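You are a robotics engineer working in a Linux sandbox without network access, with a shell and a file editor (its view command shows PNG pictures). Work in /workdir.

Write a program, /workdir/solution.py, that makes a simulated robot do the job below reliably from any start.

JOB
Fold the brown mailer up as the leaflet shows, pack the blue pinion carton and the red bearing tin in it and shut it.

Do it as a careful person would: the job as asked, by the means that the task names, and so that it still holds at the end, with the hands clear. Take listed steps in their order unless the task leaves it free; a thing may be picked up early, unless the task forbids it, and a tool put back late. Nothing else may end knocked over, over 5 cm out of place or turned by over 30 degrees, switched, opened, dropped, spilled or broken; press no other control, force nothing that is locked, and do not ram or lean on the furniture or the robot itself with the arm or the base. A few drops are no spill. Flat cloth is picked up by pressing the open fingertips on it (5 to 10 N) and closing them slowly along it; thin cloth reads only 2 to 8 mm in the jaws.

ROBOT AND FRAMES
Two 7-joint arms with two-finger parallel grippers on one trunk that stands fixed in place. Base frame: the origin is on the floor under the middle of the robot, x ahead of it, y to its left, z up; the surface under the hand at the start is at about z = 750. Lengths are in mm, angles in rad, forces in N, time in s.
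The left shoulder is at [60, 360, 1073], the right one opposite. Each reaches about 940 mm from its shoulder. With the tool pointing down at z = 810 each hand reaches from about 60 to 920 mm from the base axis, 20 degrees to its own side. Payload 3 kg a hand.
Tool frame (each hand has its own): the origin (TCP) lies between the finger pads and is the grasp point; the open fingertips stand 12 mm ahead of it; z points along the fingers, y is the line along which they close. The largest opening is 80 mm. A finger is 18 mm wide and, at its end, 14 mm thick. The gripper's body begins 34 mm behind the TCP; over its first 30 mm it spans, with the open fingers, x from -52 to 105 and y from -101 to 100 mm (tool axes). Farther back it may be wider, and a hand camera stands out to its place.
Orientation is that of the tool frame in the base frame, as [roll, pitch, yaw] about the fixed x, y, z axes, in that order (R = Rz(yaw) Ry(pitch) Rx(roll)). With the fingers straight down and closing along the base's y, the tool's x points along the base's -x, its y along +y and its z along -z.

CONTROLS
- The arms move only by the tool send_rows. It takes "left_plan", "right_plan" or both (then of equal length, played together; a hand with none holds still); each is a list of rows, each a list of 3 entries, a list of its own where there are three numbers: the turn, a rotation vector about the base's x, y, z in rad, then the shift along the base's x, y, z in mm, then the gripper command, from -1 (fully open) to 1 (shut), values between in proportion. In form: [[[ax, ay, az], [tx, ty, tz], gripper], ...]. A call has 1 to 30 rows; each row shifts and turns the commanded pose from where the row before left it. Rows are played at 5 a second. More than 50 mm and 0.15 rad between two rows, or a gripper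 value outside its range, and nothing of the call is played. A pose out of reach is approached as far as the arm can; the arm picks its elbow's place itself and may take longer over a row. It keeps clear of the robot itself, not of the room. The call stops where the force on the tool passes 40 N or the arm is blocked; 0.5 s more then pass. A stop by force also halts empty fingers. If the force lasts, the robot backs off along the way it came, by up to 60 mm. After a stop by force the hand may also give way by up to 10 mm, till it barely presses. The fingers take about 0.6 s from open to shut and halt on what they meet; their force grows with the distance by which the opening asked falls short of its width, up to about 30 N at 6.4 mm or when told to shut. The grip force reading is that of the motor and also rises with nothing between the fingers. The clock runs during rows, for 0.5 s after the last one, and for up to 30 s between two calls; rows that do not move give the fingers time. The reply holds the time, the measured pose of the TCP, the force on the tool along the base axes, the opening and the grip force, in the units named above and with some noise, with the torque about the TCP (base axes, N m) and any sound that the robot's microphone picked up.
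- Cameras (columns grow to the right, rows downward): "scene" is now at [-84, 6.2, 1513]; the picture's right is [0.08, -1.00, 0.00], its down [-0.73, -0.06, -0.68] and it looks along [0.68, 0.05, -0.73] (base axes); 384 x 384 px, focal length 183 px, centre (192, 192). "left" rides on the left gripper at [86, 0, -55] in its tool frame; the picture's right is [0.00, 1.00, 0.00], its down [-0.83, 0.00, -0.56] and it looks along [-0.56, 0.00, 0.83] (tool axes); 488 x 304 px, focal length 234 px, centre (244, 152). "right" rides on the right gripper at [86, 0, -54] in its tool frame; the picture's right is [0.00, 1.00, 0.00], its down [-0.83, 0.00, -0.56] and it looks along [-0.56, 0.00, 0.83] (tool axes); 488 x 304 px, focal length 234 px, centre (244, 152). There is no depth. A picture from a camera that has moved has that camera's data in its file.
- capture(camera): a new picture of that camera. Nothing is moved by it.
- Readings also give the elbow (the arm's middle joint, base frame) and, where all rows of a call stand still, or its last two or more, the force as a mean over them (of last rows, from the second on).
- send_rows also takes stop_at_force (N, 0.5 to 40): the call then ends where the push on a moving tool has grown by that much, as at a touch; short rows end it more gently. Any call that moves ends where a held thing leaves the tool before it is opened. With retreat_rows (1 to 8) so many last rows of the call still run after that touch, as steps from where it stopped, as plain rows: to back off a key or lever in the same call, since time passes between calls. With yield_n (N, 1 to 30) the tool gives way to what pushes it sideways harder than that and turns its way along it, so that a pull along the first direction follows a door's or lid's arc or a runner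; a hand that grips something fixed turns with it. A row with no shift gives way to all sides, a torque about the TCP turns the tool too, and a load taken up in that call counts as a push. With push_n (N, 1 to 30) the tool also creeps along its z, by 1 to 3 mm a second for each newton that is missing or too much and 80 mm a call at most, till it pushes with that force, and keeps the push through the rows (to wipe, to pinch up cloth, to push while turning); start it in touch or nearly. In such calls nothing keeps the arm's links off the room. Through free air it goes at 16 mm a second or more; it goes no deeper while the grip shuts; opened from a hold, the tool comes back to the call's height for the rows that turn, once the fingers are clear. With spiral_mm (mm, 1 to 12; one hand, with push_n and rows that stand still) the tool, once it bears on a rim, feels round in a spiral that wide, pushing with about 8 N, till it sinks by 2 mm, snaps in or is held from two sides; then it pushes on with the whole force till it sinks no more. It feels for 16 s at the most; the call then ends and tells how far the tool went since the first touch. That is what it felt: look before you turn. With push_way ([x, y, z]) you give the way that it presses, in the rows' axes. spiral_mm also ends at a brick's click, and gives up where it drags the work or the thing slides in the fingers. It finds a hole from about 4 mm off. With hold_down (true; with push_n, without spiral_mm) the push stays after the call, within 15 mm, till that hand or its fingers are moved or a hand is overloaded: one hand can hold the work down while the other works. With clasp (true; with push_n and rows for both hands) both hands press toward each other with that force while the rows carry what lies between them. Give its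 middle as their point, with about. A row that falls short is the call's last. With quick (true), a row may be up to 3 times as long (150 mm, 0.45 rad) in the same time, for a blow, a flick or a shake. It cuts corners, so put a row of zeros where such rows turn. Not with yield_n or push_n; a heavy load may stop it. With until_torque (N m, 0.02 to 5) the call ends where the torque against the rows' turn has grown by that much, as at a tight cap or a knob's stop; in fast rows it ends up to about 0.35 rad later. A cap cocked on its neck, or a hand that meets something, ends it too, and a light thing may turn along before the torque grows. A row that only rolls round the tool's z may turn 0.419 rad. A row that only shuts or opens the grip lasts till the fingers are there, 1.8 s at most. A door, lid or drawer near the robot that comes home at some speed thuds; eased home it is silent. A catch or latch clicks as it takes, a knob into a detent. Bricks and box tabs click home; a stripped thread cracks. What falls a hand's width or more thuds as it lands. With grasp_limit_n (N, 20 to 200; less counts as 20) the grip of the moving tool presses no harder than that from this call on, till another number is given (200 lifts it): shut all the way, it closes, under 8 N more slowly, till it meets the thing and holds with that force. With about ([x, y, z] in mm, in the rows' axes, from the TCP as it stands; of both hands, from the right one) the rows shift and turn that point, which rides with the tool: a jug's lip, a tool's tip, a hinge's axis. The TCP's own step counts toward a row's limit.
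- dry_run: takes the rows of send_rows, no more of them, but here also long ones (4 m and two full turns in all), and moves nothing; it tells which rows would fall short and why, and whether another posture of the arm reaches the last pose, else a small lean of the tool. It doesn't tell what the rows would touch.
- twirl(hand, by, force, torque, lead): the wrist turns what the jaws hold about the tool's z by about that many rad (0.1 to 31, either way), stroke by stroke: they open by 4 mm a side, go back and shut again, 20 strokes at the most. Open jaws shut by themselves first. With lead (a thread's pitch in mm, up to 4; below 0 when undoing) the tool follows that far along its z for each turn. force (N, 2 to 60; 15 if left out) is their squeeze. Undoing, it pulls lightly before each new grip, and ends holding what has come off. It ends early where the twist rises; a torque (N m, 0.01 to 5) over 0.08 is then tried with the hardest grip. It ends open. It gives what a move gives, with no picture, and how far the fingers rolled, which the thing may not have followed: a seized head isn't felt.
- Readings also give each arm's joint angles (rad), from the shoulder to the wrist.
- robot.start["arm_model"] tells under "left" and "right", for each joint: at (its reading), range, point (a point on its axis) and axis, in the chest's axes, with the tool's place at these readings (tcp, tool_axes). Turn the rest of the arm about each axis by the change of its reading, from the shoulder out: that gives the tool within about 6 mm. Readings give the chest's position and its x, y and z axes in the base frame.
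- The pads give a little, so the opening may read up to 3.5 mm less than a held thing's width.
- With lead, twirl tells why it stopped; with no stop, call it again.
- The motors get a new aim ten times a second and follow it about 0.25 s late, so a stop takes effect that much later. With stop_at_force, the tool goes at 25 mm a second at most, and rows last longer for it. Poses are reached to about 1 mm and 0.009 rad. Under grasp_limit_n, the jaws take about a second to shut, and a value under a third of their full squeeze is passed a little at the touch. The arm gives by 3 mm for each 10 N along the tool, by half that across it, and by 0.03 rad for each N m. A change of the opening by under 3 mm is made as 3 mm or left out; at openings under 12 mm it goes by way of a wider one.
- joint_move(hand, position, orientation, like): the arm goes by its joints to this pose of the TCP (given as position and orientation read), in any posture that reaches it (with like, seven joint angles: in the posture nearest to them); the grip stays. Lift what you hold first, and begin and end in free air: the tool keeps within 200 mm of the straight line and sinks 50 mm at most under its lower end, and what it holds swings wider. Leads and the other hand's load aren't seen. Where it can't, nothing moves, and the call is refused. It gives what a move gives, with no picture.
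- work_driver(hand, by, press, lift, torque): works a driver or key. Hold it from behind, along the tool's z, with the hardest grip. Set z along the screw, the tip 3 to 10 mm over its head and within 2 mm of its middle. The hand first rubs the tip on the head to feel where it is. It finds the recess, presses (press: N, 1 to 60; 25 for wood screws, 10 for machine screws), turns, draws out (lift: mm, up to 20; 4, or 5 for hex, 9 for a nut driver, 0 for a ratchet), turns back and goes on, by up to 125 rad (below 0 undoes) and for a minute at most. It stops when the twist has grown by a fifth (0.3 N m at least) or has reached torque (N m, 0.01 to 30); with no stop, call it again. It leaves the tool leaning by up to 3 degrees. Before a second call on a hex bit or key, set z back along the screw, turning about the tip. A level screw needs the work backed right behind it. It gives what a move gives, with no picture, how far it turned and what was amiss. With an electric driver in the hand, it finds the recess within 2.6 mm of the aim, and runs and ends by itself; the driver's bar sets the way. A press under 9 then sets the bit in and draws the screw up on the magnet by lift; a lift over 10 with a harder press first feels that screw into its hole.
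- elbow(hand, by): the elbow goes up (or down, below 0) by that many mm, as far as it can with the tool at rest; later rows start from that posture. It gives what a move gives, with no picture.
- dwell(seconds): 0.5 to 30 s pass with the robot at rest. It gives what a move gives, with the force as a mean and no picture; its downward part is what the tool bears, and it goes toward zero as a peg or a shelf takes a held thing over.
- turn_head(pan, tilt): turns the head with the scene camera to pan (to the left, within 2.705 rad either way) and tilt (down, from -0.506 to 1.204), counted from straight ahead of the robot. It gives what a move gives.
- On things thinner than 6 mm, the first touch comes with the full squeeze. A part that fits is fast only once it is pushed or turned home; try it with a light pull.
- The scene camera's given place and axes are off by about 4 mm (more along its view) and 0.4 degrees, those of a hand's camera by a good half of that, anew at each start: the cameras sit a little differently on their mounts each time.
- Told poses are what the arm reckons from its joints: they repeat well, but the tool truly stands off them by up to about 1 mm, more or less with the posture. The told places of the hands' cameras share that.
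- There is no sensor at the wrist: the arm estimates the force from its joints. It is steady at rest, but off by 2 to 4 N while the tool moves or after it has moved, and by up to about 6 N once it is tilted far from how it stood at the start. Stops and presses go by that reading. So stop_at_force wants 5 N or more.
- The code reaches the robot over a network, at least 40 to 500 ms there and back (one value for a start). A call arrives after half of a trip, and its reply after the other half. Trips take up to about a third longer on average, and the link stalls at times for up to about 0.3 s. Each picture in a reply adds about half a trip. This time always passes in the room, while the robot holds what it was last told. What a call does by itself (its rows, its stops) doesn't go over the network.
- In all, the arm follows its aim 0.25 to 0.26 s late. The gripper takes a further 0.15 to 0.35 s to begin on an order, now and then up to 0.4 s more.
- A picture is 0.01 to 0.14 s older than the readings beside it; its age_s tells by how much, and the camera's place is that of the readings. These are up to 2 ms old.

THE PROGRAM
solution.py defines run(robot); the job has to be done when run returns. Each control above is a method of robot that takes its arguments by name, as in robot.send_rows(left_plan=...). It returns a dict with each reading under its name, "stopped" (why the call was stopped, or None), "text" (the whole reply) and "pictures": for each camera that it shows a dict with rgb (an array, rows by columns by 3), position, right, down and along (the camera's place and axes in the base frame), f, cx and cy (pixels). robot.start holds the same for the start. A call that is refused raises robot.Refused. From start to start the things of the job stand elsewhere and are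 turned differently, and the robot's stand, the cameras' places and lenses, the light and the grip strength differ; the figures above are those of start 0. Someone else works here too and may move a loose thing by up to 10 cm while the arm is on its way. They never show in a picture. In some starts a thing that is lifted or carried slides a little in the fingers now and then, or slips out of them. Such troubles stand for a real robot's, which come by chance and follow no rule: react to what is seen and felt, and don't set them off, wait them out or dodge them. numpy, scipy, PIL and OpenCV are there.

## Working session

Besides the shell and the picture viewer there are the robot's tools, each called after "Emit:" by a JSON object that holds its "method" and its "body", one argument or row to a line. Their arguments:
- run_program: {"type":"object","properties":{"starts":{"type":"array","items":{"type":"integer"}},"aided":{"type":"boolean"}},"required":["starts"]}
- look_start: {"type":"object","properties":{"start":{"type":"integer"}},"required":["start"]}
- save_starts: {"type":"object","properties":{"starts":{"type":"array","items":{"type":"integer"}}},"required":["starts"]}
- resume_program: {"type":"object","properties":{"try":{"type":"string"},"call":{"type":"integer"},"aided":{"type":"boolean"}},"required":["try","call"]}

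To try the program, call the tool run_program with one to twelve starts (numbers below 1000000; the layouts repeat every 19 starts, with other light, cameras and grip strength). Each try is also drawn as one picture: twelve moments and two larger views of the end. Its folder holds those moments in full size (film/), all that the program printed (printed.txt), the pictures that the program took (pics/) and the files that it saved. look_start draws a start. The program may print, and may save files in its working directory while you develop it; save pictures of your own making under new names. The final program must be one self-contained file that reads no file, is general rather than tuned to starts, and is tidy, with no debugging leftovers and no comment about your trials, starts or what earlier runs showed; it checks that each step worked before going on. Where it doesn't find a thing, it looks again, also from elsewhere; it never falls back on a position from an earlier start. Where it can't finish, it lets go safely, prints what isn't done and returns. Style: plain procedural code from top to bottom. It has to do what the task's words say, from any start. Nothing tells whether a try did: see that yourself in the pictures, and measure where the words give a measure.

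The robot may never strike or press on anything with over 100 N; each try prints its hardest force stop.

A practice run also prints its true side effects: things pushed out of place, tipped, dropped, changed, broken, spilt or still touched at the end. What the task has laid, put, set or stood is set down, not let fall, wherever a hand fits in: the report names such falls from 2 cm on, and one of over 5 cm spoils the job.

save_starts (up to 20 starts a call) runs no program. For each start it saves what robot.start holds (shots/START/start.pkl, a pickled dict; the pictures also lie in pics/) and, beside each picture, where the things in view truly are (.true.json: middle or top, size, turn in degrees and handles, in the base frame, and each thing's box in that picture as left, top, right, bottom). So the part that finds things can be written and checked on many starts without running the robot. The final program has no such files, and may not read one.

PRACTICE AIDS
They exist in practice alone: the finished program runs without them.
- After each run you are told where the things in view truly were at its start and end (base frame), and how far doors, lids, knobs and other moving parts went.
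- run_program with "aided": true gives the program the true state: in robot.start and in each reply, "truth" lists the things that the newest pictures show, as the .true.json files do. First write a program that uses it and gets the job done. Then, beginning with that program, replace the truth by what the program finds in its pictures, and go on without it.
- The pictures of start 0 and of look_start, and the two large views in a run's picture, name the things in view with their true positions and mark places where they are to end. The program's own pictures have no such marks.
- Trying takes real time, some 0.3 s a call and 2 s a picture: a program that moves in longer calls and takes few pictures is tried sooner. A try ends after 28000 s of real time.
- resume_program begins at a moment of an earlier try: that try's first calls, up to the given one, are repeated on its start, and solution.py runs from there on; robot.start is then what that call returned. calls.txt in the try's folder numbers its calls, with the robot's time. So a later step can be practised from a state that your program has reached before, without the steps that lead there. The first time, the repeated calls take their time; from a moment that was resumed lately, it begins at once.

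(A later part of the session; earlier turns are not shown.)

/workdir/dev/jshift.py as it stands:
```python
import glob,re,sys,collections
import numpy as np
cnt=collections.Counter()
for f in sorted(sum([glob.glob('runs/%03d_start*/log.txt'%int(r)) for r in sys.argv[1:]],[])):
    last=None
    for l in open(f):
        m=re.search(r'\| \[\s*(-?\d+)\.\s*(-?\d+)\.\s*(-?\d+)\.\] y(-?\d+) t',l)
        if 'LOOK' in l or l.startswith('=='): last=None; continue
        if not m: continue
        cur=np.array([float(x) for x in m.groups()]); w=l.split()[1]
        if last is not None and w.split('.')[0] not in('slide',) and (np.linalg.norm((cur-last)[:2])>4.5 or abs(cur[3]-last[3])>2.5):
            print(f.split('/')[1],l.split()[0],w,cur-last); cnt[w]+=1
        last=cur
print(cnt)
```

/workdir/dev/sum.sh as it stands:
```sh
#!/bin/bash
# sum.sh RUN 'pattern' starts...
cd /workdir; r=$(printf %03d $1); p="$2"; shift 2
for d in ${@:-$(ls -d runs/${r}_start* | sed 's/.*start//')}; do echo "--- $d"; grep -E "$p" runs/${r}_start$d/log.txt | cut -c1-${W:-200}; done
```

Emit:
{"method": "run_program", "body": {
  "starts": [118,119,120,121,122,123,124,125],
  "aided": true
}}

```text
start 118: the program ran to its end; ended at 1322 s after 633 calls; force stops 1, the hardest at 40 N; side effects: none; picture: runs/052_start118/film.png
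truly, at the start (base frame, mm): brown mailer middle [456.0, 66.0, 751.0], turned -81.0 degrees; blue pinion carton middle [540.0, 242.0, 759.0], turned 0.0 degrees; brown mailer inside top [460.0, 67.0, 753.0], turned -81.0 degrees; red bearing tin middle [564.0, -249.0, 758.0], turned -122.0 degrees; brown mailer left back ear middle [521.0, 180.0, 751.0], turned to 0.0 degrees (shut 90.0, open 0.0); brown mailer left wall top middle [434.0, 212.0, 751.0], turned to -0.0 degrees (shut 90.0, open 0.0); brown mailer left outer wall middle [439.0, 179.0, 751.0], turned to -0.0 degrees (shut 90.0, open 0.0); brown mailer left inner wall middle [429.0, 245.0, 751.0], turned to -0.0 degrees (shut 90.0, open 0.0); brown mailer left lid wing middle [603.0, 184.0, 751.0], turned to 0.0 degrees (shut 90.0, open 0.0); yellow club t-shirt middle [511.0, 412.0, 802.0], its own corners (two of the hem, then the upper outer ends) [[631.0, 433.0, 805.0], [628.0, 368.0, 800.0], [541.0, 341.0, 801.0], [545.0, 484.0, 803.0]], the middle of its top edge [636.0, 412.0, 799.0], 27% lying open; brown mailer back wall middle [538.0, 78.0, 751.0], turned to -0.0 degrees (shut 90.0, open 0.0); brown mailer right inner wall middle [483.0, -113.0, 751.0], turned to -0.0 degrees (shut 90.0, open 0.0); brown mailer lid middle [617.0, 90.0, 751.0], turned to -0.0 degrees (shut 90.0, open 0.0); brown mailer left front ear middle [361.0, 155.0, 751.0], turned to -0.0 degrees (shut 90.0, open 0.0); folded yellow club t-shirt middle [531.0, 419.0, 781.0], turned -89.0 degrees; brown mailer right wall top middle [478.0, -80.0, 751.0], turned to -0.0 degrees (shut 90.0, open 0.0)
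truly, at the end (base frame, mm): brown mailer left wall top middle [470.0, 41.0, 812.0], turned to 90.5 degrees (shut 90.0, open 0.0); brown mailer right wall top middle [474.0, -119.0, 812.0], turned to 91.5 degrees (shut 90.0, open 0.0); brown mailer left outer wall middle [470.0, 44.0, 782.0], turned to 89.5 degrees (shut 90.0, open 0.0); brown mailer left lid wing middle [471.0, 32.0, 788.0], turned to 92.5 degrees (shut 90.0, open 0.0); brown mailer right outer wall middle [474.0, -123.0, 782.0], turned to 89.5 degrees (shut 90.0, open 0.0); brown mailer right lid wing middle [475.0, -110.0, 788.0], turned to 93.6 degrees (shut 90.0, open 0.0); brown mailer left inner wall middle [470.0, 37.0, 783.0], turned to 88.8 degrees (shut 90.0, open 0.0); brown mailer right inner wall middle [474.0, -116.0, 783.0], turned to 87.9 degrees (shut 90.0, open 0.0); brown mailer lid middle [472.0, -39.0, 810.0], turned to 91.5 degrees (shut 90.0, open 0.0); brown mailer back wall middle [523.0, -38.0, 782.0], turned to 90.9 degrees (shut 90.0, open 0.0); brown mailer front wall middle [420.0, -41.0, 782.0], turned to 89.4 degrees (shut 90.0, open 0.0); yellow club t-shirt middle [511.0, 412.0, 802.0], its own corners (two of the hem, then the upper outer ends) [[631.0, 433.0, 805.0], [628.0, 368.0, 800.0], [541.0, 341.0, 801.0], [545.0, 484.0, 803.0]], the middle of its top edge [636.0, 412.0, 799.0], 27% lying open; instruction sheet middle [385.0, -450.0, 750.0], its own corners [[273.0, -387.0, 750.0], [288.0, -535.0, 750.0], [497.0, -513.0, 750.0], [482.0, -366.0, 750.0]], 100% lying open; folded yellow club t-shirt middle [529.0, 411.0, 760.0], turned -91.0 degrees; mailer leaflet middle [877.0, 100.0, 883.0], turned -90.0 degrees; parts scale middle [665.0, -550.0, 759.0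], turned -90.0 degrees
truly, parts that move: brown mailer left back ear turns from 90 (shut) to 0 (open) degrees: 0 at the start, 0 to 157.9 on the way, 89.4 at the end; brown mailer left wall top turns from 90 (shut) to 0 (open) degrees: -0 at the start, -0 to 94.2 on the way, 90.5 at the end; brown mailer left outer wall turns from 90 (shut) to 0 (open) degrees: -0 at the start, -0.1 to 90.5 on the way, 89.5 at the end; brown mailer left inner wall turns from 90 (shut) to 0 (open) degrees: -0 at the start, -0 to 154.2 on the way, 88.8 at the end; brown mailer left lid wing turns from 90 (shut) to 0 (open) degrees: 0 at the start, -1.5 to 159.5 on the way, 92.5 at the end; brown mailer back wall turns from 90 (shut) to 0 (open) degrees: -0 at the start, -0 to 130.9 on the way, 90.9 at the end; brown mailer right inner wall turns from 90 (shut) to 0 (open) degrees: -0 at the start, -0 to 154.2 on the way, 87.9 at the end; brown mailer lid turns from 90 (shut) to 0 (open) degrees: -0 at the start, -82.9 to 91.5 on the way, 91.5 at the end
Trouble: injected.
Trouble: injected.
Trouble: injected.
Trouble: injected.
Trouble: injected.
Trouble: injected.
Trouble: injected.
Trouble: injected.
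Trouble: injected.
Trouble: injected.
Trouble: injected.
The mailer is folded, packed and shut.

start 119: the program ran to its end; ended at 1268 s after 659 calls; force stops 0; side effects: none; picture: runs/052_start119/film.png
truly, at the start (base frame, mm): brown mailer middle [434.0, -8.0, 751.0], turned -94.0 degrees; blue pinion carton middle [538.0, 269.0, 759.0], turned 21.0 degrees; brown mailer inside top [438.0, -8.0, 753.0], turned -94.0 degrees; red bearing tin middle [535.0, -203.0, 758.0], turned -56.0 degrees; brown mailer right back ear middle [507.0, -116.0, 751.0], turned to 0.0 degrees (shut 90.0, open 0.0); brown mailer right lid wing middle [589.0, -113.0, 751.0], turned to 0.0 degrees (shut 90.0, open 0.0); brown mailer right wall top middle [423.0, -155.0, 751.0], turned to -0.0 degrees (shut 90.0, open 0.0); brown mailer right inner wall middle [421.0, -188.0, 751.0], turned to -0.0 degrees (shut 90.0, open 0.0); brown mailer right outer wall middle [426.0, -122.0, 751.0], turned to -0.0 degrees (shut 90.0, open 0.0); yellow club t-shirt middle [511.0, 462.0, 802.0], its own corners (two of the hem, then the upper outer ends) [[631.0, 483.0, 805.0], [628.0, 418.0, 800.0], [541.0, 391.0, 801.0], [545.0, 534.0, 803.0]], the middle of its top edge [636.0, 462.0, 799.0], 27% lying open; brown mailer back wall middle [516.0, -14.0, 751.0], turned to -0.0 degrees (shut 90.0, open 0.0); brown mailer lid middle [596.0, -19.0, 751.0], turned to -0.0 degrees (shut 90.0, open 0.0); folded yellow club t-shirt middle [531.0, 469.0, 781.0], turned -89.0 degrees; brown mailer tuck flap middle [672.0, -25.0, 751.0], turned to -0.0 degrees (shut 90.0, open 0.0); brown mailer right front ear middle [346.0, -104.0, 751.0], turned to -0.0 degrees (shut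 90.0, open 0.0); folded yellow club t-shirt middle [529.0, 461.0, 760.0], turned -91.0 degrees
truly, at the end (base frame, mm): brown mailer left wall top middle [458.0, 76.0, 812.0], turned to 91.5 degrees (shut 90.0, open 0.0); brown mailer right wall top middle [457.0, -85.0, 812.0], turned to 91.8 degrees (shut 90.0, open 0.0); brown mailer left outer wall middle [458.0, 79.0, 782.0], turned to 89.5 degrees (shut 90.0, open 0.0); brown mailer left lid wing middle [460.0, 66.0, 788.0], turned to 93.2 degrees (shut 90.0, open 0.0); brown mailer right outer wall middle [457.0, -88.0, 782.0], turned to 89.5 degrees (shut 90.0, open 0.0); brown mailer right lid wing middle [459.0, -76.0, 788.0], turned to 92.2 degrees (shut 90.0, open 0.0); brown mailer left inner wall middle [458.0, 72.0, 783.0], turned to 87.8 degrees (shut 90.0, open 0.0); brown mailer right inner wall middle [457.0, -81.0, 783.0], turned to 87.6 degrees (shut 90.0, open 0.0); brown mailer lid middle [458.0, -5.0, 810.0], turned to 91.5 degrees (shut 90.0, open 0.0); brown mailer back wall middle [509.0, -5.0, 782.0], turned to 91.0 degrees (shut 90.0, open 0.0); brown mailer front wall middle [406.0, -4.0, 782.0], turned to 89.4 degrees (shut 90.0, open 0.0); instruction sheet middle [385.0, -400.0, 750.0], its own corners [[273.0, -337.0, 750.0], [288.0, -485.0, 750.0], [497.0, -463.0, 750.0], [482.0, -316.0, 750.0]], 100% lying open; yellow club t-shirt middle [511.0, 462.0, 802.0], its own corners (two of the hem, then the upper outer ends) [[631.0, 483.0, 805.0], [628.0, 418.0, 800.0], [541.0, 391.0, 801.0], [545.0, 534.0, 803.0]], the middle of its top edge [636.0, 462.0, 799.0], 27% lying open; folded yellow club t-shirt middle [529.0, 461.0, 760.0], turned -91.0 degrees; parts scale middle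 [665.0, -500.0, 759.0], turned -90.0 degrees; mailer leaflet middle [911.0, 123.0, 883.0], turned -86.0 degrees
truly, parts that move: brown mailer right back ear turns from 90 (shut) to 0 (open) degrees: 0 at the start, 0 to 155.3 on the way, 89.4 at the end; brown mailer right lid wing turns from 90 (shut) to 0 (open) degrees: 0 at the start, -5.9 to 160.4 on the way, 92.2 at the end; brown mailer right wall top turns from 90 (shut) to 0 (open) degrees: -0 at the start, -0 to 93 on the way, 91.8 at the end; brown mailer right inner wall turns from 90 (shut) to 0 (open) degrees: -0 at the start, -0 to 154.3 on the way, 87.6 at the end; brown mailer right outer wall turns from 90 (shut) to 0 (open) degrees: -0 at the start, -0.1 to 90.5 on the way, 89.5 at the end; brown mailer back wall turns from 90 (shut) to 0 (open) degrees: -0 at the start, -0 to 132 on the way, 91 at the end; brown mailer lid turns from 90 (shut) to 0 (open) degrees: -0 at the start, -84.2 to 91.5 on the way, 91.5 at the end; brown mailer tuck flap turns from 90 (shut) to 0 (open) degrees: -0 at the start, -6.6 to 110.6 on the way, 88.1 at the end
Trouble: injected.
Trouble: injected.
Trouble: injected.
Trouble: injected.
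Trouble: injected.
Trouble: injected.
Trouble: injected.
Trouble: injected.
Trouble: injected.
Trouble: injected.
Trouble: injected.
The mailer is folded, packed and shut.

start 120: the program ran to its end; ended at 1313 s after 677 calls; force stops 1, the hardest at 40 N; side effects: none; picture: runs/052_start120/film.png
truly, at the start (base frame, mm): brown mailer middle [526.0, -29.0, 751.0], turned -108.0 degrees; blue pinion carton middle [649.0, 218.0, 759.0], turned -16.0 degrees; brown mailer inside top [530.0, -30.0, 753.0], turned -108.0 degrees; red bearing tin middle [718.0, -246.0, 758.0], turned -92.0 degrees; brown mailer left inner wall middle [581.0, 143.0, 751.0], turned to -0.0 degrees (shut 90.0, open 0.0); brown mailer right wall top middle [481.0, -170.0, 751.0], turned to -0.0 degrees (shut 90.0, open 0.0); brown mailer right inner wall middle [471.0, -201.0, 751.0], turned to -0.0 degrees (shut 90.0, open 0.0); brown mailer right outer wall middle [492.0, -138.0, 751.0], turned to -0.0 degrees (shut 90.0, open 0.0); yellow club t-shirt middle [661.0, 412.0, 802.0], its own corners (two of the hem, then the upper outer ends) [[781.0, 433.0, 805.0], [778.0, 368.0, 800.0], [691.0, 341.0, 801.0], [695.0, 484.0, 803.0]], the middle of its top edge [786.0, 412.0, 799.0], 27% lying open; brown mailer left wall top middle [571.0, 112.0, 751.0], turned to -0.0 degrees (shut 90.0, open 0.0); brown mailer right back ear middle [572.0, -151.0, 751.0], turned to 0.0 degrees (shut 90.0, open 0.0); brown mailer right front ear middle [418.0, -102.0, 751.0], turned to -0.0 degrees (shut 90.0, open 0.0); brown mailer left outer wall middle [561.0, 80.0, 751.0], turned to -0.0 degrees (shut 90.0, open 0.0); brown mailer left back ear middle [634.0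, 44.0, 751.0], turned to 0.0 degrees (shut 90.0, open 0.0); folded yellow club t-shirt middle [681.0, 419.0, 781.0], turned -89.0 degrees; brown mailer right lid wing middle [652.0, -168.0, 751.0], turned to 0.0 degrees (shut 90.0, open 0.0)
truly, at the end (base frame, mm): brown mailer right wall top middle [501.0, -131.0, 812.0], turned to 91.8 degrees (shut 90.0, open 0.0); brown mailer left wall top middle [498.0, 29.0, 812.0], turned to 90.7 degrees (shut 90.0, open 0.0); brown mailer right outer wall middle [501.0, -134.0, 782.0], turned to 89.5 degrees (shut 90.0, open 0.0); brown mailer left outer wall middle [498.0, 33.0, 782.0], turned to 89.5 degrees (shut 90.0, open 0.0); brown mailer right lid wing middle [502.0, -122.0, 788.0], turned to 93.5 degrees (shut 90.0, open 0.0); brown mailer left lid wing middle [500.0, 20.0, 788.0], turned to 93.5 degrees (shut 90.0, open 0.0); brown mailer right inner wall middle [501.0, -127.0, 783.0], turned to 87.5 degrees (shut 90.0, open 0.0); brown mailer left inner wall middle [499.0, 25.0, 783.0], turned to 88.7 degrees (shut 90.0, open 0.0); brown mailer lid middle [500.0, -51.0, 810.0], turned to 91.4 degrees (shut 90.0, open 0.0); brown mailer back wall middle [551.0, -50.0, 782.0], turned to 91.0 degrees (shut 90.0, open 0.0); brown mailer front wall middle [448.0, -52.0, 782.0], turned to 89.3 degrees (shut 90.0, open 0.0); instruction sheet middle [535.0, -450.0, 750.0], its own corners [[423.0, -388.0, 750.0], [438.0, -535.0, 750.0], [647.0, -513.0, 750.0], [632.0, -366.0, 750.0]], 100% lying open; yellow club t-shirt middle [661.0, 412.0, 802.0], its own corners (two of the hem, then the upper outer ends) [[781.0, 433.0, 805.0], [778.0, 368.0, 800.0], [691.0, 341.0, 801.0], [695.0, 484.0, 803.0]], the middle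 of its top edge [786.0, 412.0, 799.0], 27% lying open; folded yellow club t-shirt middle [679.0, 411.0, 760.0], turned -91.0 degrees
truly, parts that move: brown mailer left inner wall turns from 90 (shut) to 0 (open) degrees: -0 at the start, -0 to 154.3 on the way, 88.7 at the end; brown mailer right wall top turns from 90 (shut) to 0 (open) degrees: -0 at the start, -0 to 93.1 on the way, 91.8 at the end; brown mailer right inner wall turns from 90 (shut) to 0 (open) degrees: -0 at the start, -0 to 154.4 on the way, 87.5 at the end; brown mailer right outer wall turns from 90 (shut) to 0 (open) degrees: -0 at the start, -0 to 90.5 on the way, 89.5 at the end; brown mailer left wall top turns from 90 (shut) to 0 (open) degrees: -0 at the start, -0 to 94 on the way, 90.7 at the end; brown mailer right back ear turns from 90 (shut) to 0 (open) degrees: 0 at the start, 0 to 154.5 on the way, 89.4 at the end; brown mailer right front ear turns from 90 (shut) to 0 (open) degrees: -0 at the start, -0 to 155.1 on the way, 89.4 at the end; brown mailer left outer wall turns from 90 (shut) to 0 (open) degrees: -0 at the start, -0.1 to 90.5 on the way, 89.5 at the end
Trouble: injected.
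Trouble: injected.
Trouble: injected.
Trouble: injected.
Trouble: injected.
Trouble: injected.
Trouble: injected.
Trouble: injected.
Trouble: injected.
Trouble: injected.
Trouble: injected.
The mailer is folded, packed and shut.

start 121: the program ran to its end; ended at 1290 s after 708 calls; force stops 2, the hardest at 40 N; side effects: none; picture: runs/052_start121/film.png
truly, at the start (base frame, mm): brown mailer middle [375.0, 25.0, 751.0], turned -73.0 degrees; blue pinion carton middle [540.0, 234.0, 759.0], turned -2.0 degrees; brown mailer inside top [378.0, 26.0, 753.0], turned -73.0 degrees; red bearing tin middle [524.0, -238.0, 758.0], turned -92.0 degrees; brown mailer right inner wall middle [426.0, -148.0, 751.0], turned to -0.0 degrees (shut 90.0, open 0.0); brown mailer right wall top middle [417.0, -117.0, 751.0], turned to -0.0 degrees (shut 90.0, open 0.0); brown mailer right outer wall middle [407.0, -84.0, 751.0], turned to -0.0 degrees (shut 90.0, open 0.0); brown mailer right back ear middle [481.0, -50.0, 751.0], turned to 0.0 degrees (shut 90.0, open 0.0); brown mailer tuck flap middle [604.0, 94.0, 751.0], turned to -0.0 degrees (shut 90.0, open 0.0); yellow club t-shirt middle [511.0, 412.0, 802.0], its own corners (two of the hem, then the upper outer ends) [[631.0, 433.0, 805.0], [628.0, 368.0, 800.0], [541.0, 341.0, 801.0], [545.0, 484.0, 803.0]], the middle of its top edge [636.0, 412.0, 799.0], 27% lying open; brown mailer left lid wing middle [503.0, 162.0, 751.0], turned to 0.0 degrees (shut 90.0, open 0.0); brown mailer right front ear middle [327.0, -96.0, 751.0], turned to -0.0 degrees (shut 90.0, open 0.0); mailer leaflet middle [873.0, 126.0, 883.0], turned -106.0 degrees; brown mailer lid middle [530.0, 72.0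, 751.0], turned to -0.0 degrees (shut 90.0, open 0.0); folded yellow club t-shirt middle [529.0, 411.0, 760.0], turned -91.0 degrees; brown mailer right lid wing middle [557.0, -19.0, 751.0], turned to 0.0 degrees (shut 90.0, open 0.0)
truly, at the end (base frame, mm): brown mailer right wall top middle [467.0, -105.0, 812.0], turned to 91.2 degrees (shut 90.0, open 0.0); brown mailer left wall top middle [463.0, 55.0, 812.0], turned to 90.9 degrees (shut 90.0, open 0.0); brown mailer right outer wall middle [467.0, -109.0, 782.0], turned to 89.5 degrees (shut 90.0, open 0.0); brown mailer left lid wing middle [465.0, 47.0, 788.0], turned to 89.2 degrees (shut 90.0, open 0.0); brown mailer right lid wing middle [468.0, -96.0, 788.0], turned to 92.5 degrees (shut 90.0, open 0.0); brown mailer left outer wall middle [463.0, 58.0, 782.0], turned to 89.5 degrees (shut 90.0, open 0.0); brown mailer right inner wall middle [467.0, -102.0, 783.0], turned to 88.1 degrees (shut 90.0, open 0.0); brown mailer left inner wall middle [464.0, 51.0, 783.0], turned to 88.5 degrees (shut 90.0, open 0.0); brown mailer lid middle [466.0, -25.0, 810.0], turned to 91.5 degrees (shut 90.0, open 0.0); brown mailer back wall middle [516.0, -24.0, 782.0], turned to 91.0 degrees (shut 90.0, open 0.0); brown mailer front wall middle [413.0, -26.0, 782.0], turned to 89.4 degrees (shut 90.0, open 0.0); yellow club t-shirt middle [511.0, 412.0, 802.0], its own corners (two of the hem, then the upper outer ends) [[631.0, 433.0, 805.0], [628.0, 368.0, 800.0], [541.0, 341.0, 801.0], [545.0, 484.0, 803.0]], the middle of its top edge [636.0, 412.0, 799.0], 27% lying open; folded yellow club t-shirt middle [529.0, 411.0, 760.0], turned -91.0 degrees; instruction sheet middle [385.0, -450.0, 750.0], its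 own corners [[273.0, -387.0, 750.0], [288.0, -535.0, 750.0], [497.0, -513.0, 750.0], [482.0, -366.0, 750.0]], 100% lying open; mailer leaflet middle [894.0, 122.0, 883.0], turned -102.0 degrees; parts scale middle [665.0, -550.0, 759.0], turned -90.0 degrees
truly, parts that move: brown mailer right inner wall turns from 90 (shut) to 0 (open) degrees: -0 at the start, -0.1 to 154.3 on the way, 88.1 at the end; brown mailer right wall top turns from 90 (shut) to 0 (open) degrees: -0 at the start, -0.1 to 94.1 on the way, 91.2 at the end; brown mailer right outer wall turns from 90 (shut) to 0 (open) degrees: -0 at the start, -0.1 to 90.5 on the way, 89.5 at the end; brown mailer right back ear turns from 90 (shut) to 0 (open) degrees: 0 at the start, 0 to 156.9 on the way, 89.5 at the end; brown mailer tuck flap turns from 90 (shut) to 0 (open) degrees: -0 at the start, -6.1 to 117.8 on the way, 88.1 at the end; brown mailer left lid wing turns from 90 (shut) to 0 (open) degrees: 0 at the start, -1.3 to 156.1 on the way, 89.2 at the end; brown mailer right front ear turns from 90 (shut) to 0 (open) degrees: -0 at the start, -0.2 to 150.3 on the way, 89.4 at the end; brown mailer lid turns from 90 (shut) to 0 (open) degrees: -0 at the start, -84.6 to 91.5 on the way, 91.5 at the end
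Trouble: injected.
Trouble: injected.
Trouble: injected.
Trouble: injected.
Trouble: injected.
Trouble: injected.
Trouble: injected.
Trouble: injected.
Trouble: injected.
Trouble: injected.
Trouble: injected.
The mailer is folded, packed and shut.

start 122: the program ran to its end; ended at 338 s after 215 calls; force stops 0; side effects: none; picture: runs/052_start122/film.png
truly, at the start (base frame, mm): brown mailer middle [544.0, 1.0, 751.0], turned -70.0 degrees; blue pinion carton middle [703.0, 262.0, 759.0], turned 29.0 degrees; brown mailer inside top [548.0, 2.0, 753.0], turned -70.0 degrees; red bearing tin middle [700.0, -222.0, 758.0], turned -89.0 degrees; brown mailer right wall top middle [594.0, -139.0, 751.0], turned to -0.0 degrees (shut 90.0, open 0.0); brown mailer right inner wall middle [605.0, -170.0, 751.0], turned to -0.0 degrees (shut 90.0, open 0.0); brown mailer right front ear middle [503.0, -123.0, 751.0], turned to -0.0 degrees (shut 90.0, open 0.0); brown mailer right outer wall middle [583.0, -107.0, 751.0], turned to -0.0 degrees (shut 90.0, open 0.0); brown mailer left inner wall middle [483.0, 171.0, 751.0], turned to -0.0 degrees (shut 90.0, open 0.0); brown mailer left wall top middle [494.0, 140.0, 751.0], turned to -0.0 degrees (shut 90.0, open 0.0); brown mailer right back ear middle [655.0, -69.0, 751.0], turned to 0.0 degrees (shut 90.0, open 0.0); brown mailer front wall middle [467.0, -27.0, 751.0], turned to 0.0 degrees (shut 90.0, open 0.0); brown mailer left back ear middle [586.0, 124.0, 751.0], turned to 0.0 degrees (shut 90.0, open 0.0); brown mailer left outer wall middle [506.0, 108.0, 751.0], turned to -0.0 degrees (shut 90.0, open 0.0); yellow club t-shirt middle [661.0, 462.0, 802.0], its own corners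 (two of the hem, then the upper outer ends) [[781.0, 483.0, 805.0], [778.0, 418.0, 800.0], [691.0, 391.0, 801.0], [695.0, 534.0, 803.0]], the middle of its top edge [786.0, 462.0, 799.0], 27% lying open; brown mailer left lid wing middle [666.0, 144.0, 751.0], turned to 0.0 degrees (shut 90.0, open 0.0)
truly, at the end (base frame, mm): brown mailer middle [456.0, -4.0, 752.0], turned -93.0 degrees; blue pinion carton middle [703.0, 262.0, 759.0], turned 29.0 degrees; brown mailer inside top [460.0, -4.0, 753.0], turned -93.0 degrees; red bearing tin middle [700.0, -222.0, 758.0], turned -89.0 degrees; brown mailer right inner wall middle [447.0, -184.0, 752.0], turned to 0.0 degrees (shut 90.0, open 0.0); brown mailer left inner wall middle [465.0, 177.0, 752.0], turned to 0.0 degrees (shut 90.0, open 0.0); brown mailer right lid wing middle [597.0, -105.0, 811.0], turned to 0.1 degrees (shut 90.0, open 0.0); instruction sheet middle [535.0, -400.0, 750.0], its own corners [[423.0, -338.0, 750.0], [438.0, -485.0, 750.0], [647.0, -463.0, 750.0], [632.0, -316.0, 750.0]], 100% lying open; brown mailer right wall top middle [449.0, -151.0, 752.0], turned to 0.0 degrees (shut 90.0, open 0.0); brown mailer left wall top middle [463.0, 144.0, 752.0], turned to 0.0 degrees (shut 90.0, open 0.0); brown mailer right front ear middle [392.0, -103.0, 779.0], turned to 0.0 degrees (shut 90.0, open 0.0); brown mailer left front ear middle [402.0, 101.0, 779.0], turned to -0.0 degrees (shut 90.0, open 0.0); brown mailer right back ear middle [527.0, -110.0, 767.0], turned to 0.1 degrees (shut 90.0, open 0.0); brown mailer left lid wing middle [606.0, 83.0, 811.0], turned to 0.9 degrees (shut 90.0, open 0.0); brown mailer right outer wall middle [450.0, -118.0, 752.0], turned to 0.6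 degrees (shut 90.0, open 0.0); brown mailer left outer wall middle [462.0, 110.0, 752.0], turned to 0.0 degrees (shut 90.0, open 0.0)
truly, parts that move: brown mailer right wall top turns from 90 (shut) to 0 (open) degrees: -0 at the start, -0.1 to -0 on the way, 0 at the end; brown mailer right inner wall turns from 90 (shut) to 0 (open) degrees: -0 at the start, -0.1 to -0 on the way, 0 at the end; brown mailer right front ear turns from 90 (shut) to 0 (open) degrees: -0 at the start, -0 to -0 on the way, 0 at the end; brown mailer right outer wall turns from 90 (shut) to 0 (open) degrees: -0 at the start, -0 to 0.9 on the way, 0.6 at the end; brown mailer left inner wall turns from 90 (shut) to 0 (open) degrees: -0 at the start, -0 to -0 on the way, 0 at the end; brown mailer left wall top turns from 90 (shut) to 0 (open) degrees: -0 at the start, -0 to -0 on the way, 0 at the end; brown mailer right back ear turns from 90 (shut) to 0 (open) degrees: 0 at the start, 0 to 0.1 on the way, 0.1 at the end; brown mailer front wall turns from 90 (shut) to 0 (open) degrees: 0 at the start, 0 to 131 on the way, 74.4 at the end
Trouble: injected.
Trouble: injected.
Trouble: injected.
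Trouble: the mailer cannot be made out in the pictures.
Trouble: the mailer cannot be made out in the pictures.
Trouble: the mailer cannot be made out in the pictures.
Not done: raising the back wall, turning the right ears in, turning the left ears in, rolling the left side wall, rolling the right side wall, packing the pinion carton, packing the bearing tin, folding the lid's flaps, shutting the lid.

start 123: the program ran to its end; ended at 1190 s after 736 calls; force stops 3, the hardest at 40 N; side effects: none; picture: runs/052_start123/film.png
truly, at the start (base frame, mm): brown mailer middle [551.0, 0.0, 751.0], turned -120.0 degrees; blue pinion carton middle [690.0, 213.0, 759.0], turned -29.0 degrees; brown mailer inside top [555.0, -2.0, 753.0], turned -120.0 degrees; red bearing tin middle [662.0, -241.0, 758.0], turned -94.0 degrees; brown mailer left inner wall middle [640.0, 157.0, 751.0], turned to -0.0 degrees (shut 90.0, open 0.0); brown mailer right inner wall middle [462.0, -158.0, 751.0], turned to -0.0 degrees (shut 90.0, open 0.0); brown mailer left wall top middle [624.0, 128.0, 751.0], turned to -0.0 degrees (shut 90.0, open 0.0); brown mailer right wall top middle [478.0, -129.0, 751.0], turned to -0.0 degrees (shut 90.0, open 0.0); brown mailer left outer wall middle [607.0, 99.0, 751.0], turned to -0.0 degrees (shut 90.0, open 0.0); brown mailer right outer wall middle [495.0, -99.0, 751.0], turned to -0.0 degrees (shut 90.0, open 0.0); brown mailer left front ear middle [532.0, 129.0, 751.0], turned to -0.0 degrees (shut 90.0, open 0.0); brown mailer right back ear middle [571.0, -129.0, 751.0], turned to 0.0 degrees (shut 90.0, open 0.0); yellow club t-shirt middle [611.0, 412.0, 802.0], its own corners (two of the hem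, then the upper outer ends) [[731.0, 433.0, 805.0], [728.0, 368.0, 800.0], [641.0, 341.0, 801.0], [645.0, 484.0, 803.0]], the middle of its top edge [736.0, 412.0, 799.0], 27% lying open; brown mailer right front ear middle [431.0, -50.0, 751.0], turned to -0.0 degrees (shut 90.0, open 0.0); brown mailer left back ear middle [672.0, 49.0, 751.0], turned to 0.0 degrees (shut 90.0, open 0.0); brown mailer right lid wing middle [646.0, -162.0, 751.0], turned to 0.0 degrees (shut 90.0, open 0.0)
truly, at the end (base frame, mm): brown mailer left wall top middle [506.0, 29.0, 812.0], turned to 91.4 degrees (shut 90.0, open 0.0); brown mailer right wall top middle [510.0, -132.0, 812.0], turned to 91.0 degrees (shut 90.0, open 0.0); brown mailer left lid wing middle [507.0, 21.0, 788.0], turned to 89.2 degrees (shut 90.0, open 0.0); brown mailer left outer wall middle [506.0, 32.0, 782.0], turned to 89.6 degrees (shut 90.0, open 0.0); brown mailer right outer wall middle [510.0, -135.0, 782.0], turned to 89.5 degrees (shut 90.0, open 0.0); brown mailer right lid wing middle [511.0, -122.0, 788.0], turned to 94.6 degrees (shut 90.0, open 0.0); brown mailer left inner wall middle [506.0, 25.0, 783.0], turned to 87.9 degrees (shut 90.0, open 0.0); brown mailer right inner wall middle [510.0, -128.0, 783.0], turned to 88.3 degrees (shut 90.0, open 0.0); brown mailer lid middle [508.0, -52.0, 810.0], turned to 91.5 degrees (shut 90.0, open 0.0); brown mailer back wall middle [559.0, -50.0, 782.0], turned to 91.0 degrees (shut 90.0, open 0.0); brown mailer front wall middle [456.0, -53.0, 782.0], turned to 89.4 degrees (shut 90.0, open 0.0); instruction sheet middle [485.0, -450.0, 750.0], its own corners [[373.0, -387.0, 750.0], [388.0, -535.0, 750.0], [597.0, -513.0, 750.0], [582.0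, -366.0, 750.0]], 100% lying open; yellow club t-shirt middle [611.0, 412.0, 802.0], its own corners (two of the hem, then the upper outer ends) [[731.0, 433.0, 805.0], [728.0, 368.0, 800.0], [641.0, 341.0, 801.0], [645.0, 484.0, 803.0]], the middle of its top edge [736.0, 412.0, 799.0], 27% lying open; folded yellow club t-shirt middle [629.0, 411.0, 760.0], turned -91.0 degrees; mailer leaflet middle [957.0, 98.0, 883.0], turned -95.0 degrees
truly, parts that move: brown mailer left inner wall turns from 90 (shut) to 0 (open) degrees: -0 at the start, -0 to 154.3 on the way, 87.9 at the end; brown mailer right inner wall turns from 90 (shut) to 0 (open) degrees: -0 at the start, -0 to 154.2 on the way, 88.3 at the end; brown mailer left wall top turns from 90 (shut) to 0 (open) degrees: -0 at the start, -0 to 94.1 on the way, 91.4 at the end; brown mailer right wall top turns from 90 (shut) to 0 (open) degrees: -0 at the start, -0 to 93 on the way, 91 at the end; brown mailer left outer wall turns from 90 (shut) to 0 (open) degrees: -0 at the start, -0 to 90.5 on the way, 89.6 at the end; brown mailer right outer wall turns from 90 (shut) to 0 (open) degrees: -0 at the start, -0 to 90.5 on the way, 89.5 at the end; brown mailer left front ear turns from 90 (shut) to 0 (open) degrees: -0 at the start, -0 to 152.1 on the way, 89.4 at the end; brown mailer right back ear turns from 90 (shut) to 0 (open) degrees: 0 at the start, 0 to 154.8 on the way, 89.4 at the end
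Trouble: injected.
Trouble: injected.
Trouble: injected.
Trouble: injected.
Trouble: injected.
Trouble: injected.
Trouble: injected.
Trouble: injected.
Trouble: injected.
Trouble: injected.
Trouble: injected.
The mailer is folded, packed and shut.

start 124: the program ran to its end; ended at 1402 s after 767 calls; force stops 1, the hardest at 42 N; side effects: none; picture: runs/052_start124/film.png
truly, at the start (base frame, mm): brown mailer middle [470.0, 17.0, 751.0], turned -127.0 degrees; blue pinion carton middle [629.0, 260.0, 759.0], turned -10.0 degrees; brown mailer inside top [473.0, 14.0, 753.0], turned -127.0 degrees; red bearing tin middle [590.0, -218.0, 758.0], turned -90.0 degrees; brown mailer right lid wing middle [544.0, -156.0, 751.0], turned to 0.0 degrees (shut 90.0, open 0.0); brown mailer tuck flap middle [662.0, -126.0, 751.0], turned to -0.0 degrees (shut 90.0, open 0.0); brown mailer left front ear middle [466.0, 147.0, 751.0], turned to -0.0 degrees (shut 90.0, open 0.0); brown mailer lid middle [600.0, -80.0, 751.0], turned to -0.0 degrees (shut 90.0, open 0.0); brown mailer left inner wall middle [578.0, 162.0, 751.0], turned to -0.0 degrees (shut 90.0, open 0.0); brown mailer right back ear middle [474.0, -114.0, 751.0], turned to 0.0 degrees (shut 90.0, open 0.0); brown mailer left wall top middle [558.0, 136.0, 751.0], turned to -0.0 degrees (shut 90.0, open 0.0); brown mailer left outer wall middle [538.0, 108.0, 751.0], turned to -0.0 degrees (shut 90.0, open 0.0); yellow club t-shirt middle [561.0, 462.0, 802.0], its own corners (two of the hem, then the upper outer ends) [[681.0, 483.0, 805.0], [678.0, 418.0, 800.0], [591.0, 392.0, 801.0], [595.0, 534.0, 803.0]], the middle of its top edge [686.0, 462.0, 799.0], 27%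 lying open; brown mailer back wall middle [536.0, -32.0, 751.0], turned to -0.0 degrees (shut 90.0, open 0.0); brown mailer front wall middle [404.0, 65.0, 751.0], turned to 0.0 degrees (shut 90.0, open 0.0); brown mailer left lid wing middle [657.0, -4.0, 751.0], turned to 0.0 degrees (shut 90.0, open 0.0)
truly, at the end (base frame, mm): brown mailer left wall top middle [474.0, 54.0, 813.0], turned to 87.9 degrees (shut 90.0, open 0.0); brown mailer right wall top middle [477.0, -106.0, 813.0], turned to 86.8 degrees (shut 90.0, open 0.0); brown mailer left outer wall middle [474.0, 58.0, 782.0], turned to 89.5 degrees (shut 90.0, open 0.0); brown mailer left lid wing middle [476.0, 44.0, 788.0], turned to 95.8 degrees (shut 90.0, open 0.0); brown mailer right outer wall middle [477.0, -109.0, 782.0], turned to 89.5 degrees (shut 90.0, open 0.0); brown mailer right lid wing middle [478.0, -96.0, 788.0], turned to 94.1 degrees (shut 90.0, open 0.0); brown mailer left inner wall middle [475.0, 51.0, 783.0], turned to 91.5 degrees (shut 90.0, open 0.0); brown mailer right inner wall middle [477.0, -102.0, 783.0], turned to 92.6 degrees (shut 90.0, open 0.0); brown mailer lid middle [476.0, -26.0, 810.0], turned to 91.5 degrees (shut 90.0, open 0.0); brown mailer back wall middle [526.0, -25.0, 782.0], turned to 91.0 degrees (shut 90.0, open 0.0); brown mailer front wall middle [424.0, -27.0, 782.0], turned to 89.4 degrees (shut 90.0, open 0.0); instruction sheet middle [435.0, -400.0, 750.0], its own corners [[323.0, -337.0, 750.0], [338.0, -485.0, 750.0], [547.0, -463.0, 750.0], [532.0, -315.0, 750.0]], 100% lying open; yellow club t-shirt middle [561.0, 462.0, 802.0], its own corners (two of the hem, then the upper outer ends) [[681.0, 483.0, 805.0], [678.0, 418.0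, 800.0], [591.0, 392.0, 801.0], [595.0, 534.0, 803.0]], the middle of its top edge [686.0, 462.0, 799.0], 27% lying open; folded yellow club t-shirt middle [579.0, 461.0, 760.0], turned -91.0 degrees; parts scale middle [715.0, -500.0, 759.0], turned -90.0 degrees
truly, parts that move: brown mailer right lid wing turns from 90 (shut) to 0 (open) degrees: 0 at the start, -6.4 to 159.4 on the way, 94.1 at the end; brown mailer tuck flap turns from 90 (shut) to 0 (open) degrees: -0 at the start, -6.5 to 109.7 on the way, 88.1 at the end; brown mailer left front ear turns from 90 (shut) to 0 (open) degrees: -0 at the start, -0 to 153.6 on the way, 89.4 at the end; brown mailer lid turns from 90 (shut) to 0 (open) degrees: -0 at the start, -83 to 91.5 on the way, 91.5 at the end; brown mailer left inner wall turns from 90 (shut) to 0 (open) degrees: -0 at the start, -0 to 154.2 on the way, 91.5 at the end; brown mailer right back ear turns from 90 (shut) to 0 (open) degrees: 0 at the start, 0 to 153.9 on the way, 89.5 at the end; brown mailer left wall top turns from 90 (shut) to 0 (open) degrees: -0 at the start, -0.1 to 94.1 on the way, 87.9 at the end; brown mailer left outer wall turns from 90 (shut) to 0 (open) degrees: -0 at the start, -0 to 90.5 on the way, 89.5 at the end
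Trouble: injected.
Trouble: injected.
Trouble: injected.
Trouble: injected.
Trouble: injected.
Trouble: injected.
Trouble: the left inner wall's tab did not click into its slot.
Trouble: injected.
Trouble: injected.
Trouble: injected.
Trouble: injected.
Trouble: injected.
The mailer is folded, packed and shut.

start 125: the program ran to its end; ended at 1340 s after 739 calls; force stops 3, the hardest at 40 N; side effects: none; picture: runs/052_start125/film.png
truly, at the start (base frame, mm): brown mailer middle [567.0, -16.0, 751.0], turned -76.0 degrees; blue pinion carton middle [675.0, 227.0, 759.0], turned -23.0 degrees; brown mailer inside top [571.0, -15.0, 753.0], turned -76.0 degrees; red bearing tin middle [709.0, -241.0, 758.0], turned -68.0 degrees; brown mailer left inner wall middle [522.0, 159.0, 751.0], turned to -0.0 degrees (shut 90.0, open 0.0); brown mailer left wall top middle [530.0, 127.0, 751.0], turned to -0.0 degrees (shut 90.0, open 0.0); brown mailer left outer wall middle [538.0, 94.0, 751.0], turned to -0.0 degrees (shut 90.0, open 0.0); yellow club t-shirt middle [661.0, 412.0, 802.0], its own corners (two of the hem, then the upper outer ends) [[781.0, 433.0, 805.0], [778.0, 368.0, 800.0], [691.0, 342.0, 801.0], [695.0, 484.0, 803.0]], the middle of its top edge [786.0, 412.0, 799.0], 27% lying open; brown mailer left back ear middle [619.0, 103.0, 751.0], turned to 0.0 degrees (shut 90.0, open 0.0); brown mailer left front ear middle [463.0, 63.0, 751.0], turned to -0.0 degrees (shut 90.0, open 0.0); brown mailer right inner wall middle [612.0, -191.0, 751.0], turned to -0.0 degrees (shut 90.0, open 0.0); instruction sheet middle [535.0, -450.0, 750.0], its own corners [[423.0, -387.0, 750.0], [438.0, -535.0, 750.0], [647.0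, -513.0, 750.0], [632.0, -365.0, 750.0]], 100% lying open; brown mailer right wall top middle [603.0, -159.0, 751.0], turned to -0.0 degrees (shut 90.0, open 0.0); folded yellow club t-shirt middle [681.0, 419.0, 781.0], turned -89.0 degrees; brown mailer right front ear middle [514.0, -135.0, 751.0], turned to -0.0 degrees (shut 90.0, open 0.0); folded yellow club t-shirt middle [679.0, 411.0, 760.0], turned -91.0 degrees
truly, at the end (base frame, mm): brown mailer left wall top middle [493.0, 37.0, 813.0], turned to 87.8 degrees (shut 90.0, open 0.0); brown mailer right wall top middle [507.0, -123.0, 813.0], turned to 87.3 degrees (shut 90.0, open 0.0); brown mailer left outer wall middle [492.0, 40.0, 782.0], turned to 89.5 degrees (shut 90.0, open 0.0); brown mailer left lid wing middle [495.0, 26.0, 788.0], turned to 96.2 degrees (shut 90.0, open 0.0); brown mailer right outer wall middle [507.0, -126.0, 782.0], turned to 89.5 degrees (shut 90.0, open 0.0); brown mailer left inner wall middle [493.0, 33.0, 783.0], turned to 91.5 degrees (shut 90.0, open 0.0); brown mailer right lid wing middle [508.0, -112.0, 788.0], turned to 97.8 degrees (shut 90.0, open 0.0); brown mailer right inner wall middle [507.0, -119.0, 783.0], turned to 92.0 degrees (shut 90.0, open 0.0); brown mailer lid middle [500.0, -43.0, 810.0], turned to 91.5 degrees (shut 90.0, open 0.0); brown mailer back wall middle [551.0, -39.0, 782.0], turned to 91.0 degrees (shut 90.0, open 0.0); brown mailer front wall middle [448.0, -48.0, 782.0], turned to 89.4 degrees (shut 90.0, open 0.0); instruction sheet middle [535.0, -450.0, 750.0], its own corners [[423.0, -387.0, 750.0], [438.0, -535.0, 750.0], [647.0, -513.0, 750.0], [632.0, -365.0, 750.0]], 100% lying open; yellow club t-shirt middle [661.0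, 412.0, 802.0], its own corners (two of the hem, then the upper outer ends) [[781.0, 433.0, 805.0], [778.0, 368.0, 800.0], [691.0, 342.0, 801.0], [695.0, 484.0, 803.0]], the middle of its top edge [786.0, 412.0, 799.0], 27% lying open; folded yellow club t-shirt middle [679.0, 411.0, 760.0], turned -91.0 degrees
truly, parts that move: brown mailer left inner wall turns from 90 (shut) to 0 (open) degrees: -0 at the start, -0 to 154.2 on the way, 91.5 at the end; brown mailer left wall top turns from 90 (shut) to 0 (open) degrees: -0 at the start, -0 to 94 on the way, 87.8 at the end; brown mailer left outer wall turns from 90 (shut) to 0 (open) degrees: -0 at the start, -0 to 90.5 on the way, 89.5 at the end; brown mailer left back ear turns from 90 (shut) to 0 (open) degrees: 0 at the start, 0 to 157.4 on the way, 89.4 at the end; brown mailer left front ear turns from 90 (shut) to 0 (open) degrees: -0 at the start, -0 to 152 on the way, 89.4 at the end; brown mailer right inner wall turns from 90 (shut) to 0 (open) degrees: -0 at the start, -0.1 to 154.4 on the way, 92 at the end; brown mailer right wall top turns from 90 (shut) to 0 (open) degrees: -0 at the start, -0.1 to 93 on the way, 87.3 at the end; brown mailer right front ear turns from 90 (shut) to 0 (open) degrees: -0 at the start, -0 to 153.6 on the way, 89.4 at the end
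Trouble: injected.
Trouble: injected.
Trouble: injected.
Trouble: injected.
Trouble: injected.
Trouble: injected.
Trouble: injected.
Trouble: injected.
Trouble: injected.
Trouble: injected.
Trouble: injected.
The mailer is folded, packed and shut.
```

```bash
cd /workdir; sed -n '/== 3/,$p' runs/052_start122/log.txt | grep -E 'LOOK|INJECT|STUCK|==' | cut -c1-200; echo; sed -n '/== 6/,/== 7/p' runs/052_start124/log.txt | grep -E 'LOOK|INJECT|STUCK|==|click' | cut -c1-220; W=170 dev/sum.sh 52 'LOST|limit at|SHIFT.*mailer'; python3 dev/jshift.py 52 | cut -c1-200
```

```text
== 3 raising the back wall call 106 t=153
108 LOOK fold_back l 0.1s d(0.6 1.5 -0.2)n13 F=75-1 moved 2.8
112 LOOK hold_floor l 0.1s d(0.4 0.9 -0.1)n13 F=75-1 moved 0.6
117 LOOK lift_lid l 0.1s d(0.8 1.3 -0.3)n13 F=75-1 moved 1.0
155 LOOK lift_lid ls 1.7s d(9.3 -1.8 -1.3)n11 F=74-1 B=32+6 t=22+1 moved 7.4
INJECT look 5
STUCK injected
183 LOOK take_stock lrslr 7.6s d(50.8 -4.9 1.9)n7 LOST
196 LOOK take_stock lrslr 7.7s d(50.8 -4.9 1.9)n7 LOST
209 LOOK take_stock lrslr 7.0s d(50.8 -4.9 1.9)n7 LOST

== 6 rolling the left side wall call 271 t=495
273 LOOK crease_inner l 0.1s d(-0.8 -1.9 -0.1)n13 F=87+0 B=60+0 lfe=87-4 lbe=90-2 rfe=86+3 rbe=88+0 moved 1.0
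INJECT look 2
STUCK injected
300 LOOK take_stock lr 0.7s d(-0.2 -1.7 -0.2)n4 lfe=87-4 lT=8+3 lI=89-3 rfe=86+3 rbe=88+0 moved 0.9
== 6 rolling the left side wall call 300 t=546
303 LOOK approach l 0.1s d(-0.3 -0.5 -0.0)n12 F=75+1 B=60-1 L=-48+1 lfe=87-4 lbe=90-1 rfe=86+3 rbe=88-0 moved 1.1
317 LOOK raise_side l 0.2s d(-0.3 0.2 -0.5)n13 F=87-0 B=60+1 lfe=87-4 lbe=90-1 lO=49+0 lT=6+5 lI=38-6 rfe=86+3 rbe=88-1 moved 1.4
324 LOOK fold_left_side rl 0.3s d(-0.1 -1.6 -0.2)n7 lfe=87-3 lbe=90-1 lO=49-1 lT=6+5 lI=38-4 rfe=86+3 rbe=88-1 moved 2.3
STUCK the left inner wall's tab did not click into its slot
377 LOOK take_stock lr 0.7s d(-0.3 -1.9 -0.0)n7 lO=52+10 lT=40+43 lI=73+15 rfe=83+6 rbe=88-0 moved 0.8
== 6 rolling the left side wall call 377 t=687
380 LOOK approach l 0.1s d(-0.4 -1.5 0.0)n11 F=75+1 B=69+0 L=-46-2 lfe=87+3 lbe=89+1 lI=73+15 rfe=83+6 rbe=88+0 moved 0.4
390 LOOK fold_left_side rl 0.3s d(-0.0 -1.7 -0.3)n9 F=75+0 B=65-0 L=-46-0 t=21+4 lT=40+43 lI=73+15 rfe=83+6 rbe=88-0 moved 1.6
417 roll_side t=757 l p[ 1. 80. 30.] F[-6.  2. 24.] g12 H14 | F=90 B=88 lfe=90 lbe=89 lO=90 lT=86 lI=95 rfe=90 rbe=96 | [-0.  1.  1.] y0 t0 heard: click
428 LOOK fold_left_side r 0.2s d(-0.1 -1.5 -0.1)n10 F=89+1 B=88+0 L=-46-2 t=21+4 lfe=89+1 lbe=89+1 lO=90+0 lT=93-3 lI=86+4 rbe=88-1 moved 0.7
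== 7 rolling the right side wall call 428 t=775
--- 118
381 pry t=791 r p[ -28. -217.   13.] F[ 0. -1. -1.] g12 H-4 q-0.6,0.5,0.7,2.6,-1.1,0.4,-0.5 STOP stopped in row 3 (right hand): the force on the tool passed its limit at 
--- 119
--- 120
362 roll_side t=703 l p[ 0. 69. 51.] F[ 1.  1. -0.] g31 H4 q0.9,0.5,-0.2,2.2,0.2,0.5,0.5 STOP stopped in row 8 (right hand): the force on the tool passed its limit at 40 
--- 121
48 release t=91 l p[33. 13. 18.] F[-1. -1.  3.] g80 q-0.0,0.6,0.6,2.3,-0.1,0.5,-2.2 STOP stopped in row 2 (left hand): the force on the tool passed its limit at 40 N (the
149 pry t=240 l p[234. -10.  40.] F[2. 1. 2.] g80 H3 q0.3,1.0,0.3,1.3,-0.2,0.9,-0.9 STOP stopped in row 4 (left hand): the force on the tool passed its limit at 40 N (the
--- 122
159 SHIFT fold_back brown mailer [501.  -7. 751.] [429. -18. 751.] 0
161 SHIFT fold_back brown mailer [429. -18. 751.] [458.  -3. 757.] 6
183 LOOK take_stock lrslr 7.6s d(50.8 -4.9 1.9)n7 LOST
196 LOOK take_stock lrslr 7.7s d(50.8 -4.9 1.9)n7 LOST
209 LOOK take_stock lrslr 7.0s d(50.8 -4.9 1.9)n7 LOST
--- 123
48 pry t=82 l p[-126.   30.   12.] F[0. 2. 0.] g12 H1 q-0.2,0.6,0.7,2.3,-1.0,0.5,0.8 STOP stopped in row 7 (left hand): the force on the tool passed its limit at 40 N (th
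204 lift_lid t=279 l p[218.  38.  27.] F[-2.  0.  1.] g3 H2 q0.5,1.2,0.1,0.9,0.0,1.2,-1.1 STOP stopped in row 9 (right hand): the force on the tool passed its limit at 40
342 pry t=521 l p[-28. 225.  12.] F[-1.  1.  0.] g12 H3 q-0.1,0.5,0.4,2.5,-0.7,0.3,-0.6 STOP stopped in row 5 (left hand): the force on the tool passed its limit at 40 N 
--- 124
358 roll_side t=653 l p[ 2. 82. 32.] F[-1.  4.  4.] g11 H6 q0.9,0.5,-0.2,2.3,0.1,0.4,0.6 STOP stopped in row 2 (left hand): the force on the tool passed its limit at 42 N
--- 125
303 pry t=538 l p[-28. 225.  12.] F[-0.  2. -0.] g12 H1 q-0.3,0.5,0.5,2.5,-0.8,0.3,-0.5 STOP stopped in row 6 (left hand): the force on the tool passed its limit at 40 N 
408 pry t=727 r p[ -27. -214.   12.] F[-0. -6.  1.] g12 H4 q-0.8,0.7,0.9,2.5,-1.2,0.5,-0.5 STOP stopped in row 3 (right hand): the force on the tool passed its limit at 4
409 pry t=729 l p[-51.  56.  53.] F[-0.  4.  0.] g3 q-0.3,0.7,1.0,2.4,1.0,-0.1,-2.1 STOP stopped in row 3 (right hand): the force on the tool passed its limit at 40 N (th
052_start121 103 let_go [-66.  57.   0.  18.]
052_start122 49 pry [5. 0. 0. 1.]
052_start122 149 lift_lid [-5.  0.  3.  1.]
052_start122 159 fold_back [-72. -12.   0.   5.]
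052_start122 161 fold_back [29. 15.  6. -8.]
052_start125 102 let_go [70.  2.  0. 16.]
052_start125 643 take_tuck [ 5.  0. -1. -1.]
Counter({'let_go': 2, 'fold_back': 2, 'pry': 1, 'lift_lid': 1, 'take_tuck': 1})
```

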